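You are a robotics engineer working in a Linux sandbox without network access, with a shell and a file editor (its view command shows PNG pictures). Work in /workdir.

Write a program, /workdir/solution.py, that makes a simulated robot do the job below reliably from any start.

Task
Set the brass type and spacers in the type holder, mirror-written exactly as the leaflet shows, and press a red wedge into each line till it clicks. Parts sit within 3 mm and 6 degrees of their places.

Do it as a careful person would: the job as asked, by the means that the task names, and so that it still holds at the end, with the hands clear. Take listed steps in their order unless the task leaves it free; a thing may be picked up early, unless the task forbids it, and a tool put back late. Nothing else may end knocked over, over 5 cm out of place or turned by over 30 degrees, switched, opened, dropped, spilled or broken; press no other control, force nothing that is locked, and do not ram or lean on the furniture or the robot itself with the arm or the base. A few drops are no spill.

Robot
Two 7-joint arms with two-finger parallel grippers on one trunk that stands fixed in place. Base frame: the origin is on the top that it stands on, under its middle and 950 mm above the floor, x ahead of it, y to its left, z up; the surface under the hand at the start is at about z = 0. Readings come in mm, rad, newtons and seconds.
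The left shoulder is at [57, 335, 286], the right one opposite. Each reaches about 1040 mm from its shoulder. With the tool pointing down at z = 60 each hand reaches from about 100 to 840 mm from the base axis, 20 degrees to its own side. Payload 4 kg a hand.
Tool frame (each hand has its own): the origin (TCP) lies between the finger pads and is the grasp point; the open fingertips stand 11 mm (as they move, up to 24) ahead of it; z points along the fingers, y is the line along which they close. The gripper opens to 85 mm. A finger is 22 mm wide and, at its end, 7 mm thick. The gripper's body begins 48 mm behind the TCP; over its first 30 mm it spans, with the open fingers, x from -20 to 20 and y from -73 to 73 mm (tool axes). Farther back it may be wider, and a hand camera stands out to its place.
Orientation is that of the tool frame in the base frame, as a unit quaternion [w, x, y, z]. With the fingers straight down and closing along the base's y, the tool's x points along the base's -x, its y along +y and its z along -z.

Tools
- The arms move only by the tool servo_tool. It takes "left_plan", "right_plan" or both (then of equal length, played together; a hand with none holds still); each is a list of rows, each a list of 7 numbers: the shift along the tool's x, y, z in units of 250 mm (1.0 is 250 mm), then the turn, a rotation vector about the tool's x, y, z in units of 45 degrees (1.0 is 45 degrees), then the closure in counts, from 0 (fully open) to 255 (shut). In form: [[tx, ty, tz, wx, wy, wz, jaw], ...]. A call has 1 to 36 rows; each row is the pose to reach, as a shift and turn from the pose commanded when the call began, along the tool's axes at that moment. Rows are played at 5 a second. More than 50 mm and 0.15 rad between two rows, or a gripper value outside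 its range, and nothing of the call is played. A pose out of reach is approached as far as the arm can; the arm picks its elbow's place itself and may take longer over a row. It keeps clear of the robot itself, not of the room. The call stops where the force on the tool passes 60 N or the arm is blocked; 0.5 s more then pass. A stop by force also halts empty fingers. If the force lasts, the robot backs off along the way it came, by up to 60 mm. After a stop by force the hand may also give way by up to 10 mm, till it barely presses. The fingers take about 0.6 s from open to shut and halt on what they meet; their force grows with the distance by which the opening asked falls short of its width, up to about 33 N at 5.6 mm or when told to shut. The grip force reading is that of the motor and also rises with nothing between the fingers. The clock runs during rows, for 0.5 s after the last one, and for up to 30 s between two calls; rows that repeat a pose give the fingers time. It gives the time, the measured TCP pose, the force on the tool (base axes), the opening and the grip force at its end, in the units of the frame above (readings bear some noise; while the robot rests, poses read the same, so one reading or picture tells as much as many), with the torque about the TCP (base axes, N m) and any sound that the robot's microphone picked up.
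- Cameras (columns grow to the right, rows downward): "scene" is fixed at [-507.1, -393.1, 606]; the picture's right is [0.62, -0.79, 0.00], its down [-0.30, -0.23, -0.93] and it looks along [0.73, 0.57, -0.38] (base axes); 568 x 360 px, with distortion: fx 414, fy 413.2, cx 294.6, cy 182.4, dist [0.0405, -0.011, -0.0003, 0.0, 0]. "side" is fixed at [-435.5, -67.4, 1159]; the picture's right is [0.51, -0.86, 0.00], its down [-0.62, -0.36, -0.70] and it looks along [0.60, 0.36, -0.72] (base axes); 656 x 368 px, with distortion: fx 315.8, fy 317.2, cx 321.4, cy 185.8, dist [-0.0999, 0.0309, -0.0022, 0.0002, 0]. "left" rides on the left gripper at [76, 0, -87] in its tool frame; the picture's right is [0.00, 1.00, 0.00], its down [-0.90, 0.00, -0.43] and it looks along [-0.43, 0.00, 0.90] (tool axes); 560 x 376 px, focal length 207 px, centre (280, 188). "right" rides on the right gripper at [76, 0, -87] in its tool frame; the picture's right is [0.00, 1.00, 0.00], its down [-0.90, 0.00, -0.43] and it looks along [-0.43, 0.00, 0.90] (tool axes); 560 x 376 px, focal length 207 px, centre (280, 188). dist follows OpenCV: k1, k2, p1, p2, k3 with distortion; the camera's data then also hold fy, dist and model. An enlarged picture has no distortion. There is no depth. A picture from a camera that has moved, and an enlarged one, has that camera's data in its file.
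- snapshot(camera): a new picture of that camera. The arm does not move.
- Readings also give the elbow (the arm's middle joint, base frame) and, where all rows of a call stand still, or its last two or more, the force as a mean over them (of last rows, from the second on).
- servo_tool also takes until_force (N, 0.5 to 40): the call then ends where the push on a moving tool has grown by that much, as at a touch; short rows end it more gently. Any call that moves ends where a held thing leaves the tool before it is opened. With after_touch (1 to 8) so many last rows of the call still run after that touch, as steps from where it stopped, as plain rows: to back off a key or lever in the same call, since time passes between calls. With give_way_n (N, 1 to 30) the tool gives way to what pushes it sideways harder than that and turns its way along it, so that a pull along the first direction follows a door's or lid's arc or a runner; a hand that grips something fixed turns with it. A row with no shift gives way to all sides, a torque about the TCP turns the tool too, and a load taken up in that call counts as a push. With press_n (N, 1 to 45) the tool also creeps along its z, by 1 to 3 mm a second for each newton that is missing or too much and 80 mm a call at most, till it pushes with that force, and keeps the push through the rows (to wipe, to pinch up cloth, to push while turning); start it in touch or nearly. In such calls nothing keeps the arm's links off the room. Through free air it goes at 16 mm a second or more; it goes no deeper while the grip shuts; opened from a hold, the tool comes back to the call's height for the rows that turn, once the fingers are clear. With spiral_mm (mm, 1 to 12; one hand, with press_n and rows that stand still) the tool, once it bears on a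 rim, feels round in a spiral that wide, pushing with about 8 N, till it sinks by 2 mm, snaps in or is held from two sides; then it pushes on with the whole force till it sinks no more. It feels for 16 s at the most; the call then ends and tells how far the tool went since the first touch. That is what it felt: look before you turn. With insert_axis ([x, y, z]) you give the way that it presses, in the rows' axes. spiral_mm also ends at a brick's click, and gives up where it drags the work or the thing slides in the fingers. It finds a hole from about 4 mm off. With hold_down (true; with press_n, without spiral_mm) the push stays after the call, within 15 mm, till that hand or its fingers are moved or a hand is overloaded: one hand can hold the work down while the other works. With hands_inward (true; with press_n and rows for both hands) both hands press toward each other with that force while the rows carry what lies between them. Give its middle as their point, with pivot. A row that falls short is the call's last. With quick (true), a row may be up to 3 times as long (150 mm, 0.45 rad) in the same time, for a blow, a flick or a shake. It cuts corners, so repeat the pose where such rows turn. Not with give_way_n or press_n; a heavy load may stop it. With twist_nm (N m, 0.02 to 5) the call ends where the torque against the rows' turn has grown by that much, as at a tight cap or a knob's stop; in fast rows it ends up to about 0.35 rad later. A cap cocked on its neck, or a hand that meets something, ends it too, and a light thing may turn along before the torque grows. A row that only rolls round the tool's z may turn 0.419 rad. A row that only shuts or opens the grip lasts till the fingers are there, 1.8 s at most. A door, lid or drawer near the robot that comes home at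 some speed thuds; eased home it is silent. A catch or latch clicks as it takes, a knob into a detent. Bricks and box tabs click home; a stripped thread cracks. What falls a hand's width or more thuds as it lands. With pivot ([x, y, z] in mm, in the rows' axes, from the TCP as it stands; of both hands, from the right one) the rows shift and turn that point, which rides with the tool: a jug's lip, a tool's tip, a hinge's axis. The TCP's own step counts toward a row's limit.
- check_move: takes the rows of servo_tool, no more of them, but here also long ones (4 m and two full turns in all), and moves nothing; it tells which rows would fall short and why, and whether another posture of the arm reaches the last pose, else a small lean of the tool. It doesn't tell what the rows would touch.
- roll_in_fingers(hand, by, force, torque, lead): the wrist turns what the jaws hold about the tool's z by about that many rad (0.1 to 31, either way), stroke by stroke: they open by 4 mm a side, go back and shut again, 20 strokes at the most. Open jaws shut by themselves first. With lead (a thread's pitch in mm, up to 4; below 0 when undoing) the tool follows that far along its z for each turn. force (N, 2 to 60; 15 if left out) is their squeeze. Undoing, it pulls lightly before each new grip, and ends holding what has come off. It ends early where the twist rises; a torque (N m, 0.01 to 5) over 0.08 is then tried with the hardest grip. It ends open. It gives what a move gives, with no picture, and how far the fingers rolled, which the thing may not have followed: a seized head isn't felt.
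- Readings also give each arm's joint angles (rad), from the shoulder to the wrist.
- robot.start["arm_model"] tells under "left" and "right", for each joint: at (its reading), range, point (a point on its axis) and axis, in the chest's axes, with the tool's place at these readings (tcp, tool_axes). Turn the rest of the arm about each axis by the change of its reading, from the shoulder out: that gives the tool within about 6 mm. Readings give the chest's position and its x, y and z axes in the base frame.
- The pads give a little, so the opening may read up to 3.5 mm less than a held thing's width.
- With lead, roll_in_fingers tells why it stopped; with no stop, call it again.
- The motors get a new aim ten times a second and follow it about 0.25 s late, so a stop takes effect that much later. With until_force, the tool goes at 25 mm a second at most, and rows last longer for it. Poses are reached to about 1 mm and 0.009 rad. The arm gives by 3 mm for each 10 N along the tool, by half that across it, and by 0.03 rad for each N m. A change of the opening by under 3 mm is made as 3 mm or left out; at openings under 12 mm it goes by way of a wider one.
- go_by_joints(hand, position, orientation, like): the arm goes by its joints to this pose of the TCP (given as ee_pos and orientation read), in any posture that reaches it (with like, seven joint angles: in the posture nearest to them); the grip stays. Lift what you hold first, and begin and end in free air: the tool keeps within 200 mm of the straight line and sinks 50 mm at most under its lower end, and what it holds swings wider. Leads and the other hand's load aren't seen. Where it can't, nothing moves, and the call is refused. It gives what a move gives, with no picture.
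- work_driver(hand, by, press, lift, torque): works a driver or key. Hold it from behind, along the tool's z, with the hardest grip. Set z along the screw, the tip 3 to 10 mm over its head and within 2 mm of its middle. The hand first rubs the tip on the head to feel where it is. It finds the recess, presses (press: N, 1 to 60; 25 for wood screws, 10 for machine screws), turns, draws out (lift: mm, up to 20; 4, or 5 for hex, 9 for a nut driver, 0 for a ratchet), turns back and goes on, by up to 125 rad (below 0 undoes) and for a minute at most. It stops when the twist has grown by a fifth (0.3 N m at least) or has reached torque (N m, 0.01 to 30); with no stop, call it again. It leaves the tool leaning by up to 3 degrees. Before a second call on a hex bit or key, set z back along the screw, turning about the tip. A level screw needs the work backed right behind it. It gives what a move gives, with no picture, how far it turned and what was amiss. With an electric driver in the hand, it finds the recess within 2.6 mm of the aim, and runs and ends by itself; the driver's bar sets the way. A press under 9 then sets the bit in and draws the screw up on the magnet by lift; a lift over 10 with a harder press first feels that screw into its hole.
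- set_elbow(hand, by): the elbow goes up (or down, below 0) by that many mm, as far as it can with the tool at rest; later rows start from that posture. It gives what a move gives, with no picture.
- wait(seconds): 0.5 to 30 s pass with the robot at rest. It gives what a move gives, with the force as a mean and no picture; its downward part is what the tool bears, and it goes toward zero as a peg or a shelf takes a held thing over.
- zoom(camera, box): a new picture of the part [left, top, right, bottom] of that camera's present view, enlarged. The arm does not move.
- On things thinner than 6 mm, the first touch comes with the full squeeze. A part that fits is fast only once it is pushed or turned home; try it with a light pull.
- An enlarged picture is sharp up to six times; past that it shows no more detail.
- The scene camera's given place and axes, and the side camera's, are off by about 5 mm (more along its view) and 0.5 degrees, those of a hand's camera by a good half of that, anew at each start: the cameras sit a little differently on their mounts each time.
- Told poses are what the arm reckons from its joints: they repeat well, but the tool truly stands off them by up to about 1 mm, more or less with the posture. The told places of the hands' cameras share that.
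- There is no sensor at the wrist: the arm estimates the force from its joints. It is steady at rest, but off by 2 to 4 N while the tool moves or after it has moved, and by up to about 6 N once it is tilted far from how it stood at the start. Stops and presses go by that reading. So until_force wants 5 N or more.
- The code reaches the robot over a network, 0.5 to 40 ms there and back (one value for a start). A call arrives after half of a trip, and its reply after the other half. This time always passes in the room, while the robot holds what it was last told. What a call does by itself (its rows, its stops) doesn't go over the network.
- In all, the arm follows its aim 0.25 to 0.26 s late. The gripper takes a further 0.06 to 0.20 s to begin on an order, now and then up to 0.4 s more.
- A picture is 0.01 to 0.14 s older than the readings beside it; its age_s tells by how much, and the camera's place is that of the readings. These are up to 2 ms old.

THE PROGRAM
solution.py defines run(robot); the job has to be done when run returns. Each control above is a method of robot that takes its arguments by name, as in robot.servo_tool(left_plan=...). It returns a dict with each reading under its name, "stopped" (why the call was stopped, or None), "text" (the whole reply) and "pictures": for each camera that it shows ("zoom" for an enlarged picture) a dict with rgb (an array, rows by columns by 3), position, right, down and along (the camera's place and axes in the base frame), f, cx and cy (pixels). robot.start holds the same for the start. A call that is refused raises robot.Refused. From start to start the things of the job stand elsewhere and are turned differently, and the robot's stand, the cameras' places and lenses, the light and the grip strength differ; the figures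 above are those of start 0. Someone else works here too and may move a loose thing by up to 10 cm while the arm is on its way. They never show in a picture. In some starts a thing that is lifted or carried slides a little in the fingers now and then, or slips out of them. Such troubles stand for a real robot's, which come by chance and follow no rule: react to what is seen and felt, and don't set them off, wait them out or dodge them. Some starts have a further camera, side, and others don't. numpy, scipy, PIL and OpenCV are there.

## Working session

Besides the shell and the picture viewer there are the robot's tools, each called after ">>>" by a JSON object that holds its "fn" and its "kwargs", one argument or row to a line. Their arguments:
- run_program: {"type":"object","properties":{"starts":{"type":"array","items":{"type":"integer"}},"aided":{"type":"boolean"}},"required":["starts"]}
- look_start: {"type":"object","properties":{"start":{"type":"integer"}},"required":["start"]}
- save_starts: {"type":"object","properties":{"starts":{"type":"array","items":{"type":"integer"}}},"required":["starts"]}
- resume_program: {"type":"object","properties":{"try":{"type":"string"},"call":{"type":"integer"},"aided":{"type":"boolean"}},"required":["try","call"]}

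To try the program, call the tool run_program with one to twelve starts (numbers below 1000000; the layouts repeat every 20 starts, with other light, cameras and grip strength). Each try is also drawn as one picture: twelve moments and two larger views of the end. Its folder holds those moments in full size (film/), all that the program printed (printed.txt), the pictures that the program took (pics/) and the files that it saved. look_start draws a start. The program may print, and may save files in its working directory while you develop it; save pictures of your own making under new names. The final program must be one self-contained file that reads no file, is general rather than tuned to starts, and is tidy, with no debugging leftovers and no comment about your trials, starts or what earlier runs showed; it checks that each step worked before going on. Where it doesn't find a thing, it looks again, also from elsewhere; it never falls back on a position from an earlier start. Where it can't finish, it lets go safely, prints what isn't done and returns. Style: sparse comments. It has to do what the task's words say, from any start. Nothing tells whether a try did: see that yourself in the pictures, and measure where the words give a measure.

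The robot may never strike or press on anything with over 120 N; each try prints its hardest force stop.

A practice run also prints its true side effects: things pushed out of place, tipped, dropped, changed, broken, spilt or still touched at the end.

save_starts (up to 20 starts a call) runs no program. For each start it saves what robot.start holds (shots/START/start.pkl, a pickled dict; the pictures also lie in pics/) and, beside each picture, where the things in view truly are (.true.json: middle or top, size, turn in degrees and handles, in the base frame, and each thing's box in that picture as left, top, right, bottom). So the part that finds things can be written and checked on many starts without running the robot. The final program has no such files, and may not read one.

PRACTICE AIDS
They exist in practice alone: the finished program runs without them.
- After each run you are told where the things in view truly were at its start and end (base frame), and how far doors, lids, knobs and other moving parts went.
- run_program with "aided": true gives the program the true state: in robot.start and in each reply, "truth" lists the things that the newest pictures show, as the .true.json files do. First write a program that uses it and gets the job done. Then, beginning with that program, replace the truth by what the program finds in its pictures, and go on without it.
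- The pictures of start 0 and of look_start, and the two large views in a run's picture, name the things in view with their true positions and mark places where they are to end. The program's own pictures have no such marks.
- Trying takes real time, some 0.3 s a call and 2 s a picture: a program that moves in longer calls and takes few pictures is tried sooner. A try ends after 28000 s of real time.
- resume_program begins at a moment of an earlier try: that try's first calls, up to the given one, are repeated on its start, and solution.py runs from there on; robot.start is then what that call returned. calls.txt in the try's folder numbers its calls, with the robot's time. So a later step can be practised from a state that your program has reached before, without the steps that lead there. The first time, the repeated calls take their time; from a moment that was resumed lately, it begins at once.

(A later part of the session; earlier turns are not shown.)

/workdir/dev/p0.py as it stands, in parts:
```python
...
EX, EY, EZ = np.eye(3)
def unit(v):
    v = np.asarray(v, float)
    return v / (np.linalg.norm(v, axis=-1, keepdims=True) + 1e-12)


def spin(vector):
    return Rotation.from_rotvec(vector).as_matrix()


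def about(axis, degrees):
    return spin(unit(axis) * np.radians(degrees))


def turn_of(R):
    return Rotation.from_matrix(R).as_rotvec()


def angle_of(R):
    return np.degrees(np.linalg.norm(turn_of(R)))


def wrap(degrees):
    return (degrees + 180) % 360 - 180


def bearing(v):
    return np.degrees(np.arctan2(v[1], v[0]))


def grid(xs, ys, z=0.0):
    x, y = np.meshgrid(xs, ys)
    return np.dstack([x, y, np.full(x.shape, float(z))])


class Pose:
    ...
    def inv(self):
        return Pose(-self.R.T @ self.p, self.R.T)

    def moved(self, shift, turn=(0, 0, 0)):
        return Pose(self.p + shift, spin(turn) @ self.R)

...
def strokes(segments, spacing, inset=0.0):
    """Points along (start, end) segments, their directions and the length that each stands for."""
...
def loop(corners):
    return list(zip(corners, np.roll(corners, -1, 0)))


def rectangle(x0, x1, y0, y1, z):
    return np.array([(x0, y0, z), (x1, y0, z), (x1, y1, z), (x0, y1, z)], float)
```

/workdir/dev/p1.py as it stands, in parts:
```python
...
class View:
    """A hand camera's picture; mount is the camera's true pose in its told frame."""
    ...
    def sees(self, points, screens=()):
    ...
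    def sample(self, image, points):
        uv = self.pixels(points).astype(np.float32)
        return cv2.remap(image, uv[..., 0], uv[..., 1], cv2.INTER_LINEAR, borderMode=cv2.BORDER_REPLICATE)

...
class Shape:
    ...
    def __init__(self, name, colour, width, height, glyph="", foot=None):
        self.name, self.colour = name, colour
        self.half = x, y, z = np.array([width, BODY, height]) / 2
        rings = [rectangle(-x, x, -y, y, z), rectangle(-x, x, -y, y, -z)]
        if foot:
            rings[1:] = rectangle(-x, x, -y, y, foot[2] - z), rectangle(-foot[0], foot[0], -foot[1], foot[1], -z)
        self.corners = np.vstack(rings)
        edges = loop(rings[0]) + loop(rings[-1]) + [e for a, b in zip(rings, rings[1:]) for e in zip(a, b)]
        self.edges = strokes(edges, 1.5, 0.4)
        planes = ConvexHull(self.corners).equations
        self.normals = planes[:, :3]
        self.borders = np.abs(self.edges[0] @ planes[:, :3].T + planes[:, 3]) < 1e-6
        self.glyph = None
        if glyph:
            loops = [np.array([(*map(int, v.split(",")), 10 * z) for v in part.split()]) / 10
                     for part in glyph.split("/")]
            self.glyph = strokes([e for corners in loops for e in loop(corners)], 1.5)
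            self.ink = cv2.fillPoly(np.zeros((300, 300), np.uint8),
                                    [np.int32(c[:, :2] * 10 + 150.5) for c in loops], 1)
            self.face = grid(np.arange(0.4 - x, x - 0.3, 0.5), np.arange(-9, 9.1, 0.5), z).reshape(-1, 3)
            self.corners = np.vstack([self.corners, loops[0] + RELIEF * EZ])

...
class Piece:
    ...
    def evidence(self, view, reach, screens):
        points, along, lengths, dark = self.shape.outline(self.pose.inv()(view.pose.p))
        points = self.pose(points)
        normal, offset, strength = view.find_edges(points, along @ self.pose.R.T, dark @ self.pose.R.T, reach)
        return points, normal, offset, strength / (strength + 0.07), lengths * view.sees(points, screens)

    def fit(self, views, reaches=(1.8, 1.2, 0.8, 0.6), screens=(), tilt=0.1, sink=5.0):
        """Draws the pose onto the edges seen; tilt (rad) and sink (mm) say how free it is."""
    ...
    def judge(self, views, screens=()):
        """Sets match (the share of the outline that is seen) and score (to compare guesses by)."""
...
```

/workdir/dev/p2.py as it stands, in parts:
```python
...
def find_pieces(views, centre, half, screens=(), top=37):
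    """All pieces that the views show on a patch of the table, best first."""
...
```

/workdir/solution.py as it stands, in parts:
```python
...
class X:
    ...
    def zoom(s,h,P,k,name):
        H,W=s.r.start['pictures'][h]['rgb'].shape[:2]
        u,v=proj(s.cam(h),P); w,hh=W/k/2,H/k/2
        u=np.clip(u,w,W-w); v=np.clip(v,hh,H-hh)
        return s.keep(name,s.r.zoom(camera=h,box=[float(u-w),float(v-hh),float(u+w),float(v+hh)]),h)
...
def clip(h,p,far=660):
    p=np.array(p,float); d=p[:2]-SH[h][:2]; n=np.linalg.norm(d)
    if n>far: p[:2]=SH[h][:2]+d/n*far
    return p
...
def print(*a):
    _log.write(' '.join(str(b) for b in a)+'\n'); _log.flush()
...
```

```bash
cd /workdir; python - <<'E'
s=open('dev/p1.py').read()
s=s.replace("edges = loop(rings[0]) + loop(rings[-1]) + [e for a, b in zip(rings, rings[1:]) for e in zip(a, b)]",
"edges = loop(rings[0]) + loop(rings[-1]) + [e for a, b in zip(rings, rings[1:]) for e in zip(a, b)]\n        edges += loop(rings[1])[1::2] if foot else []")
open('dev/p1.py','w').write(s)
E
cat > dev/p3.py <<'E'


class HolderShape:
    """The holder about the middle of its base: x toward the plain end, y toward the first line."""

    name, glyph, half = "holder", None, np.array([92.5, 44, 12.5])
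    TOP, FLOOR, END, LANES = 25.0, 17.5, 80.5, (24.0, -24.0)

    def __init__(self):
        self.channels = [rectangle(-self.END, self.END, y - 10.8, y + 10.8, self.TOP) for y in self.LANES]
        self.strip = rectangle(-89.6, -82.75, -38, 38, self.TOP)
        self.corners = np.vstack([rectangle(-92.5, 92.5, -44, 44, z) for z in (0, self.TOP)])
        rims = strokes([e for corners in self.channels for e in loop(corners)], 2.0, 1.0)
        paint = strokes(loop(self.strip), 2.0, 1.0)
        self.lines = (*(np.concatenate(pair) for pair in zip(rims, paint)),
                      np.vstack([np.cross(EZ, rims[1]), 0 * paint[1]]))

    def outline(self, eye):
        return self.lines


HOLDER = HolderShape()


def spot_holder(view, centre, half, placed=()):
    """The holder's rough pose and likeness, from a top view of it with the pieces set so far."""
    step = 2.0
    drawing = np.full((97, 97, 3), 130, np.float32)
    paints = [(c, (30, 30, 30)) for c in HOLDER.channels] + [(HOLDER.strip, (150, 25, 25))]
    for piece in placed:
        paints.append((piece.corners[:4], {"brass": (125, 95, 45), "grey": (140, 140, 140), "red": (150, 25, 25)}[piece.shape.colour]))
    for corners, colour in paints:
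        cv2.fillPoly(drawing, [np.int32(16 * (corners[:, :2] / step + 48))], colour, shift=4)
    mask = cv2.fillPoly(np.zeros((97, 97), np.float32), [np.int32(HOLDER.corners[:4, :2] / step + 48)], 1)
    xs, ys = (np.arange(c - h - 96, c + h + 97, step) for c, h in zip(centre, half))
    points = grid(xs, ys, HOLDER.TOP)
    mix = np.float32([[0.3, 0.5, 0.2], [1.5, -1.5, 0]])
    photo = cv2.transform(np.where(view.sees(points)[..., None], view.sample(view.rgb, points), np.float32(100)), mix)
    drawing = cv2.GaussianBlur(cv2.transform(drawing, mix), (0, 0), 0.8)
    best = (-1.0, None)
    for yaw in range(0, 360, 4):
        turn = cv2.getRotationMatrix2D((48, 48), -yaw, 1)
        pattern, where = cv2.warpAffine(drawing, turn, (97, 97)), np.round(cv2.warpAffine(mask, turn, (97, 97)))
        likeness = np.nan_to_num(cv2.matchTemplate(photo, pattern, cv2.TM_CCOEFF_NORMED, mask=where), posinf=0, neginf=0)
        row, col = np.unravel_index(np.where(likeness <= 1, likeness, 0).argmax(), likeness.shape)
        if likeness[row, col] > best[0]:
            best = likeness[row, col], Pose([xs[col + 48], ys[row + 48], 0], about(EZ, yaw))
    return best


def calibrate(views, things, mount, reaches):
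    """Finds how the camera truly sits on the hand, together with the poses of level things."""
    starts = [thing.pose for thing in things]
    stiffness = np.r_[4, 4, 6, 0.008, 0.008, 0.008, np.tile([50, 50, 0.3, 0.002, 0.002, 1], len(things))] ** -2.0
    for reach in reaches:
        state = [mount.p, turn_of(mount.R)]
        for thing, start in zip(things, starts):
            state += [thing.pose.p - start.p, turn_of(thing.pose.R @ start.R.T)]
        A, b = np.diag(stiffness), -stiffness * np.concatenate(state)
        for view in views:
            view.pose = view.told * mount
            for k, thing in enumerate(things, 1):
                points, normal, offset, clarity, lengths = thing.evidence(view, reach, ())
                weight = lengths * clarity ** 2 / (1 + (2 * offset / reach) ** 2)
                J = np.c_[-normal @ view.pose.R, -np.cross(points - view.pose.p, normal) @ view.pose.R,
                          normal, np.cross(points - thing.pose.p, normal)]
                at = np.r_[0:6, 6 * k:6 * k + 6]
                A[np.ix_(at, at)] += J.T @ (J * weight[:, None])
                b[at] += J.T @ (weight * offset)
        steps = np.linalg.solve(A, b).reshape(-1, 2, 3)
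        mount = mount * Pose(steps[0, 0], spin(steps[0, 1]))
        for thing, step in zip(things, steps[1:]):
            thing.pose = thing.pose.moved(*step)
    for view in views:
        view.pose = view.told * mount
    return mount


# ---------------------------------------------------------------- moving

DOWN = np.diag([-1.0, 1.0, -1.0])
TIP, WRIST, UPPER_ARM, FOREARM = 24.0, 333.5, 420.8, 314.3
CAMERA = Pose([76, 0, -87 - TIP], np.array([[0, 1, 0], [-0.902, 0, -0.432], [-0.432, 0, 0.902]]).T)


def hand_at(p, yaw, tilt=0.0):
    """A fingertip pose; yaw 0 has the camera toward the robot, and a tilt above 0 raises the camera."""
    return Pose(p, about(EZ, yaw) @ DOWN @ about(EY, tilt))


def hand_boxes(gap):
    """The fingers and their links as boxes about the fingertips' middle."""
    boxes = []
    for side in (-1, 1):
        for x, inner, outer, low, high in ((11, 0, 8, 0, 24), (11, 0, 15, 24, 40), (14, 4, 34, 40, 58), (20, -4, 48, 58, 72)):
            boxes.append((Pose([0, side * (gap + inner + outer) / 2, -(low + high) / 2]),
                          np.array([x, (outer - inner) / 2, (high - low) / 2])))
    return boxes


class Arm:
    """One arm; its poses are those of the point between the fingertips."""

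    def __init__(self, robot, side):
        self.robot, self.side = robot, side
        self.sign = 1 if side == "left" else -1
        self.shoulder = np.array([57.0, 335 * self.sign, 286])
        self.lens = robot.start["pictures"][side]
        self.mount, self.balance, self.jaw = Pose(), 1.0, 0
        self.note(robot.start)

    def note(self, reply):
        w, x, y, z = reply[self.side + "_orientation"]
        self.pose = Pose(reply[self.side + "_ee_pos"], Rotation.from_quat([x, y, z, w]).as_matrix()) * Pose(TIP * EZ)
        self.gap, self.joints = reply[self.side + "_grip_width"], np.degrees(reply[self.side + "_joint angles"])
        self.force, self.reply = np.array(reply[self.side + "_ft_force"]), reply

    def twist(self, pose):
        """How far the hand is wound up from the end of its last joint's travel, in degrees."""
        return self.sign * (pose.yaw - bearing(pose(-WRIST * EZ) - self.shoulder)) % 360

    def reaches(self, pose, spare=0.0):
        arm = pose(-WRIST * EZ) - self.shoulder
        span, way = np.linalg.norm(arm), unit(arm)
        if not 250 + spare < span < 724 - spare:
            return False
        ahead = (UPPER_ARM ** 2 - FOREARM ** 2 + span ** 2) / (2 * span)
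        forearm = unit(arm - ahead * way - np.sqrt(UPPER_ARM ** 2 - ahead ** 2) * unit(EZ - way[2] * way))
        hinge = np.cross(forearm, pose.R[:, 2]) @ pose.R
        simple = 180 - self.twist(pose)
        roll = simple + wrap(self.sign * (bearing(hinge * [1, -1, 0]) - 90) - simple)
        return forearm @ pose.R[:, 2] > -0.3 and max(abs(simple), abs(roll)) < 166

    def move(self, *goals, gap=None, step=40.0, rest=1, **options):
        """Goes through the goals in straight lines; tells whether it went all the way."""
        if gap is not None:
            self.jaw = float(np.clip(255 * (1 - gap / 85.2), 0, 255))
        at, path = self.pose, []
        wound = self.twist(at)
        wound += 360 * round((180 - self.sign * self.joints[6] - wound) / 360)
        for goal in goals:
            swing = wrap(bearing(goal(-WRIST * EZ) - self.shoulder) - bearing(at(-WRIST * EZ) - self.shoulder))
            end = wound + wrap(self.twist(goal) - wound) if abs(wrap(goal.yaw - at.yaw)) < 5 else self.twist(goal)
            turn = self.sign * (end - wound) + swing
            a, b = (turn_of(about(EZ, -pose.yaw) @ pose.R @ DOWN) for pose in (at, goal))
            angle = np.hypot(np.radians(turn), np.linalg.norm(b - a))
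            n = int(max((np.linalg.norm(goal.p - at.p) + TIP * np.linalg.norm(b - a)) / step, angle / 0.135)) + 1
            path += [Pose(at.p + k * (goal.p - at.p), about(EZ, at.yaw + k * turn) @ spin(a + k * (b - a)) @ DOWN)
                     for k in np.arange(1, n + 1) / n]
            at, wound = goal, end
        path += [at] * rest
        while path:
            origin, rows = (self.pose * Pose(-TIP * EZ)).inv(), []
            while path and len(rows) < 36:
                row = origin * path[0] * Pose(-TIP * EZ)
                if angle_of(row.R) > 170:
                    break
                rows.append([*map(float, row.p / 250), *map(float, turn_of(row.R) / (np.pi / 4)), self.jaw])
                path.pop(0)
            self.note(self.robot.servo_tool(**{self.side + "_plan": rows}, **options))
            if self.reply["stopped"]:
                return False
        return True

    def miss(self, goal):
        return np.linalg.norm(goal.p - self.pose.p) + 0.5 * angle_of(goal.R @ self.pose.R.T)

    def settle(self, goal, within=0.3):
        for _ in range(3):
            if self.miss(goal) > within:
                self.move(goal, rest=2)
        return self.miss(goal) < 2

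    def raise_elbow(self):
        try:
            self.note(self.robot.set_elbow(hand=self.side, by=200))
        except self.robot.Refused:
            pass

    def picture(self, points):
        """An enlarged view that takes in the points."""
        size = np.array(self.lens["rgb"].shape[1::-1])
        q = (self.pose * CAMERA * self.mount).inv()(points)
        uv = [self.lens["cx"], self.lens["cy"]] + self.lens["f"] * q[:, :2] / np.maximum(q[:, 2:], 1)
        low, high = np.clip(uv.min(0), 0, size), np.clip(uv.max(0), 0, size)
        half = max(*(high - low) / size, 1 / 6) * size / 2
        mid = np.clip((low + high) / 2, half, size - half)
        reply = self.robot.zoom(camera=self.side, box=[*map(float, mid - half), *map(float, mid + half)])
        view = View(reply["pictures"]["zoom"], self.mount, self.balance)
        hand = self.pose * Pose((TIP - np.interp(self.gap, [22, 45, 85], [24, 22, 11])) * -EZ)
        view.screens = [(hand * pose, half + 1) for pose, half in hand_boxes(self.gap)]
        return view
E
cat > dev/p4.py <<'E'


# ---------------------------------------------------------------- the job

class GiveUp(Exception):
    pass


def around(centre, x, y, heights=(0, 30)):
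    return np.vstack([rectangle(-x, x, -y, y, z) for z in heights]) + [centre[0], centre[1], 0]


class Job:
    HOME_YAW, LOOK_HEIGHT, SURVEY_HEIGHT = 90.0, 105.0, 165.0

    def __init__(self, robot):
        self.robot, self.arm = robot, Arm(robot, "left")
        self.holder, self.anchor, self.placed = None, None, []

    def clear_the_way(self):
        other = Arm(self.robot, "right")
        for arm in (other, self.arm):
            arm.move(Pose([*arm.pose.p[:2], max(arm.pose.p[2], 340)], arm.pose.R))
        other.move(hand_at([230, -520, 380], -130))

    def lookout(self, p, yaw):
        """A pose near p, at its height, that the arm can take and that keeps off the tall things."""
        p = np.array(p, float)
        if p[2] < 320:
            p[:2] = np.clip(p[:2], self.anchor + [-170, -400], self.anchor + [140, 20])
        for _ in range(100):
            way = (p - self.arm.shoulder) * [1, 1, 0]
            twist = (yaw - bearing(way)) % 360
            pose = hand_at(p, yaw + np.clip(twist, 25, 335) - twist)
            if self.arm.reaches(pose, 8):
                break
            p += 5 * (unit(unit(way) - EY) if np.linalg.norm(way) < 400 else -unit(way))
        return pose

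    def look(self, points, eye, height, yaw=None):
        """A view of the points with the camera above eye and the fingertips at this height."""
        arm = self.arm
        yaw = arm.pose.yaw if yaw is None else yaw
        goal = self.lookout([*(eye[:2] + 76 * about(EZ, yaw)[:2, 0]), height], yaw)
        top = max(height, arm.pose.p[2])
        ways = [Pose([*pose.p[:2], top], pose.R) for pose in (arm.pose, goal) if pose.p[2] < top - 20]
        if not arm.move(*ways, goal, rest=3):
            raise GiveUp("the arm was stopped on its way: " + arm.reply["stopped"])
        return arm.picture(points)

    def find_holder(self):
        for eye in ([330, 110], [330, -60], [430, 250], [250, 280], [480, 0]):
            view = self.look(around(np.add(eye, [0, 90]), 220, 220), np.array(eye), 330, self.HOME_YAW)
            likeness, pose = spot_holder(view, np.add(eye, [0, 90]), (150, 170), self.placed)
            log('holder', likeness, pose.p, pose.yaw)
            if likeness > 0.6:
                self.holder = Piece(HOLDER, pose).fit([view], (4, 3, 2), tilt=1e-3, sink=0.1)
                self.anchor = self.holder.pose.p[:2].copy()
                return
        raise GiveUp("the type holder was not found")

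    def calibrate_camera(self):
        self.arm.raise_elbow()
        middle, views = self.holder.pose.p - 25 * EY, []
        for yaw, height, side in ((30, 200, 50), (120, 200, -50), (210, 200, 50), (290, 200, -40),
                                  (270, 90, 0), (180, 90, 0), (90, 90, 0), (20, 90, 0)):
            eye = middle + about(EZ, yaw) @ [-55, side, 0]
            views.append(self.look(self.holder.corners[4:], eye, height, yaw))
        self.arm.mount = calibrate(views, [self.holder], Pose(), (7, 7, 5, 3, 2, 1.2, 0.8, 0.6))
        rib = self.holder.pose(grid(np.arange(-70, 70, 2), np.arange(-8, 9), HOLDER.TOP))
        grey = np.mean([view.sample(view.rgb, rib) for view in views[:4]], (0, 1, 2))
        self.arm.balance = 125 / grey
        log('mount', self.arm.mount.p, np.degrees(turn_of(self.arm.mount.R)), 'holder', self.holder.pose.p, self.holder.pose.yaw, 'match', self.holder.judge(views).match, 'grey', grey)
        return views

    def scan(self, centre, half, height, spread):
        """Four views of a patch from its own corners."""
        R = about(EZ, self.HOME_YAW)
        middle = np.array([np.clip(centre[0], self.anchor[0] - 170 + spread, self.anchor[0] + 140 - spread), centre[1], 0])
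        near = half[1] - 0.27 * (height + 85)
        return [self.look(around(centre, *half), middle + R @ [-near - back * spread, side * spread, 0], height, self.HOME_YAW)
                for back, side in ((0, -0.8), (1.2, -1), (1.4, 0.8), (0.2, 1))]
E
cat > dev/dbg.py <<'E'


import pickle as _pickle, time as _time, traceback as _tb
np.set_printoptions(precision=2, suppress=True, linewidth=250)
_log = open('log.txt', 'a'); _t0 = _time.time(); _count = [0]
def log(*a):
    _log.write('[%d %.0f] ' % (_count[0], _time.time() - _t0) + ' '.join('%.2f' % b if isinstance(b, (float, np.floating)) else str(b) for b in a) + '\n'); _log.flush()
def keep(name, thing):
    _pickle.dump(thing, open(name + '.pkl', 'wb'))
def pack(views):
    return [v.raw for v in views]
_view_init = View.__init__
def _init(self, picture, mount, balance=1.0):
    _view_init(self, picture, mount, balance); self.raw = dict(picture=picture, mount=(mount.p, mount.R), balance=balance, call=_count[0])
View.__init__ = _init
_picture = Arm.picture
def _pic(self, points):
    v = _picture(self, points); v.raw.update(screens=[(p.p, p.R, h) for p, h in v.screens], hand=(self.pose.p, self.pose.R), gap=self.gap)
    keep('view%04d' % _count[0], v.raw); return v
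Arm.picture = _pic
class Spy:
    def __init__(self, robot): self._r = robot; self.start = robot.start; self.Refused = robot.Refused
    def __getattr__(self, name):
        def call(**kw):
            _count[0] += 1; r = getattr(self._r, name)(**kw)
            if 'left_ee_pos' in r:
                odd = [l for l in r['text'].split('\n') if not l.startswith(('left_', 'right_', 'chest', 'clock', 'truth'))]
                with open('moves.txt', 'a') as f: f.write(f"{_count[0]} {name} {len(kw.get('left_plan', []))} t {r['clock']} p {r['left_ee_pos']} F {r['left_ft_force']} w {r['left_grip_width']} j {r['left_joint angles']} el {r['left_elbow']} {odd or ''}\n")
                if odd and name == 'servo_tool' and not any('as much as was asked' in l for l in odd): log('TEXT', odd)
            return r
        return call
E
cat > dev/e4.py <<'E'
GOOD=0.6
def run(robot):
    truth=robot.start['truth']; keep('truth',truth)
    job=Job(Spy(robot)); job.clear_the_way(); job.find_holder(); keep('cal',pack(job.calibrate_camera()))
    a=job.anchor; views=[]
    for d in ((-70,-165),(-70,-325),(115,-325),(115,-165),(115,-5)):
        views+=job.scan(a+d,(112,90),job.SURVEY_HEIGHT,70)
    keep('survey',dict(views=pack(views),anchor=a,holder=(job.holder.pose.p,job.holder.pose.R)))
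    P=find_pieces(views,a+[0,-240],(160,170))
    spots=[p.pose.p for p in P if not(p.shape.glyph and p.upright and p.score>70) and p.match>0.38]
    spots+=[np.array(t['centre']) for t in truth if t['tilt']>3 and all(np.linalg.norm(s[:2]-t['centre'][:2])>10 for s in spots)]
    for p in P: log(p.name,p.score,p.match,p.pose.p,p.pose.R[2])
    for k,s in enumerate(spots[:12]):
        keep('near%d'%k,dict(views=pack(job.scan(s,(32,26),job.LOOK_HEIGHT,65)),spot=s))
E
cat > mk.sh <<'E'
#!/bin/bash
cd /workdir; cat dev/p0.py dev/p1.py dev/p2.py dev/p3.py dev/p4.py $(for f in "$@"; do echo dev/$f.py; done) > solution.py; python -m py_compile solution.py; wc -l solution.py
E
chmod +x mk.sh; ./mk.sh dbg e4
cat > t_j.py <<'E'
for f in('p0','p1','p2','p3'): exec(open(f'dev/{f}.py').read())
import pickle
class R: pass
for s in (0,2,14,8):
    r=R(); r.start=pickle.load(open(f'shots/{s}/start.pkl','rb'))
    for side in('left','right'):
        a=Arm(r,side); pose=a.pose; el=np.array(r.start[side+'_elbow'])
        fore=unit(pose(-WRIST*EZ)-el); hinge=np.cross(fore,pose.R[:,2])@pose.R
        print(side,a.joints[6].round(),'model',wrap(bearing(hinge*[1,-1,0])-90+180).round(),'simple',a.sign*(180-a.twist(pose)).round(),a.reaches(pose), np.linalg.norm(pose(-WRIST*EZ)-el).round())
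E
python t_j.py
```

```text
832 solution.py
left 150.0 model -31.0 simple 174.0 False 315.0
right 144.0 model 37.0 simple -156.0 True 315.0
left -158.0 model 21.0 simple -167.0 False 314.0
right 136.0 model 46.0 simple -137.0 True 314.0
left -153.0 model 26.0 simple -174.0 False 315.0
right 138.0 model 43.0 simple -146.0 True 315.0
left 140.0 model -41.0 simple 146.0 True 314.0
right 144.0 model 37.0 simple 173.0 False 314.0
```

```bash
cd /workdir; sed -i 's/(180 - self.sign \* self.joints\[6\] - wound)/(180 - self.joints[6] - wound)/' dev/p3.py; ./mk.sh dbg e4
```

```text
832 solution.py
```

>>> {"fn": "run_program", "kwargs": {
  "starts": [14,2],
  "aided": true
}}

```text
start 14: the program ran to its end; ended at 144 s after 103 calls; force stops 0; side effects: none; picture: runs/007_start14/film.png
truly, at the start (base frame, mm): type holder middle [300.0, 240.0, 13.0], turned -90.0 degrees; brass letter u middle [397.0, 131.0, 12.0], turned -55.0 degrees; brass letter r middle [353.0, -118.0, 21.0], turned -89.0 degrees; brass letter b middle [396.0, 43.0, 21.0], turned -89.0 degrees; brass letter a middle [395.0, 83.0, 21.0], turned -89.0 degrees; brass letter n middle [349.0, 42.0, 21.0], turned -89.0 degrees; brass letter i middle [398.0, -37.0, 21.0], turned -89.0 degrees; brass letter s middle [301.0, 80.0, 21.0], turned -89.0 degrees; brass letter m middle [400.0, -117.0, 21.0], turned -89.0 degrees; brass letter o middle [212.0, 92.0, 15.0], turned -82.0 degrees; wide spacer middle [258.0, -81.0, 19.0], turned 118.0 degrees; brass letter t middle [302.0, 40.0, 21.0], turned -89.0 degrees; brass letter o middle [347.0, 8.0, 21.0], turned -179.0 degrees; brass letter m middle [348.0, 82.0, 21.0], turned -89.0 degrees; brass letter o middle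 [352.0, -78.0, 21.0], turned -89.0 degrees; thin spacer middle [343.0, 123.0, 10.0], turned 62.0 degrees
truly, at the end (base frame, mm): type holder middle [300.0, 240.0, 13.0], turned -90.0 degrees; brass letter u middle [397.0, 131.0, 12.0], turned -55.0 degrees; brass letter r middle [353.0, -118.0, 21.0], turned -89.0 degrees; brass letter b middle [396.0, 43.0, 21.0], turned -89.0 degrees; brass letter a middle [395.0, 83.0, 21.0], turned -89.0 degrees; brass letter n middle [349.0, 42.0, 21.0], turned -89.0 degrees; brass letter i middle [398.0, -37.0, 21.0], turned -89.0 degrees; brass letter s middle [301.0, 80.0, 21.0], turned -89.0 degrees; brass letter m middle [400.0, -117.0, 21.0], turned -89.0 degrees; brass letter o middle [212.0, 92.0, 15.0], turned -82.0 degrees; wide spacer middle [258.0, -81.0, 19.0], turned 118.0 degrees; brass letter t middle [302.0, 40.0, 21.0], turned -89.0 degrees; brass letter o middle [347.0, 8.0, 21.0], turned -179.0 degrees; brass letter m middle [348.0, 82.0, 21.0], turned -89.0 degrees; brass letter o middle [352.0, -78.0, 21.0], turned -89.0 degrees; thin spacer middle [343.0, 123.0, 10.0], turned 62.0 degrees

start 2: the program ran to its end; ended at 185 s after 151 calls; force stops 0; side effects: none; picture: runs/007_start2/film.png
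truly, at the start (base frame, mm): type holder middle [368.0, 294.0, 13.0], turned -86.0 degrees; brass letter u middle [351.0, 55.0, 21.0], turned -90.0 degrees; brass letter r middle [398.0, -65.0, 21.0], turned -90.0 degrees; brass letter b middle [446.0, 95.0, 21.0], turned -90.0 degrees; brass letter a middle [446.0, 135.0, 21.0], turned -90.0 degrees; brass letter n middle [398.0, 95.0, 21.0], turned -90.0 degrees; brass letter i middle [310.0, -17.0, 21.0], turned -4.0 degrees; brass letter s middle [402.0, 59.0, 21.0], turned 64.0 degrees; brass letter m middle [445.0, -65.0, 21.0], turned -90.0 degrees; brass letter o middle [410.0, 134.0, 21.0], turned 12.0 degrees; wide spacer middle [351.0, -65.0, 19.0], turned -90.0 degrees; brass letter t middle [307.0, 176.0, 12.0], turned -92.0 degrees; brass letter o middle [313.0, -66.0, 21.0], turned -122.0 degrees; brass letter m middle [259.0, 161.0, 10.0], turned -45.0 degrees; brass letter o middle [398.0, -25.0, 21.0], turned -90.0 degrees; thin spacer middle [351.0, -25.0, 19.0], turned -90.0 degrees
truly, at the end (base frame, mm): type holder middle [368.0, 294.0, 13.0], turned -86.0 degrees; brass letter u middle [351.0, 55.0, 21.0], turned -90.0 degrees; brass letter r middle [398.0, -65.0, 21.0], turned -90.0 degrees; brass letter b middle [446.0, 95.0, 21.0], turned -90.0 degrees; brass letter a middle [446.0, 135.0, 21.0], turned -90.0 degrees; brass letter n middle [398.0, 95.0, 21.0], turned -90.0 degrees; brass letter i middle [310.0, -17.0, 21.0], turned -4.0 degrees; brass letter s middle [402.0, 59.0, 21.0], turned 64.0 degrees; brass letter m middle [445.0, -65.0, 21.0], turned -90.0 degrees; brass letter o middle [410.0, 134.0, 21.0], turned 12.0 degrees; wide spacer middle [351.0, -65.0, 19.0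], turned -90.0 degrees; brass letter t middle [307.0, 176.0, 12.0], turned -92.0 degrees; brass letter o middle [313.0, -66.0, 21.0], turned -122.0 degrees; brass letter m middle [259.0, 161.0, 10.0], turned -45.0 degrees; brass letter o middle [398.0, -25.0, 21.0], turned -90.0 degrees; thin spacer middle [351.0, -25.0, 19.0], turned -90.0 degrees
```

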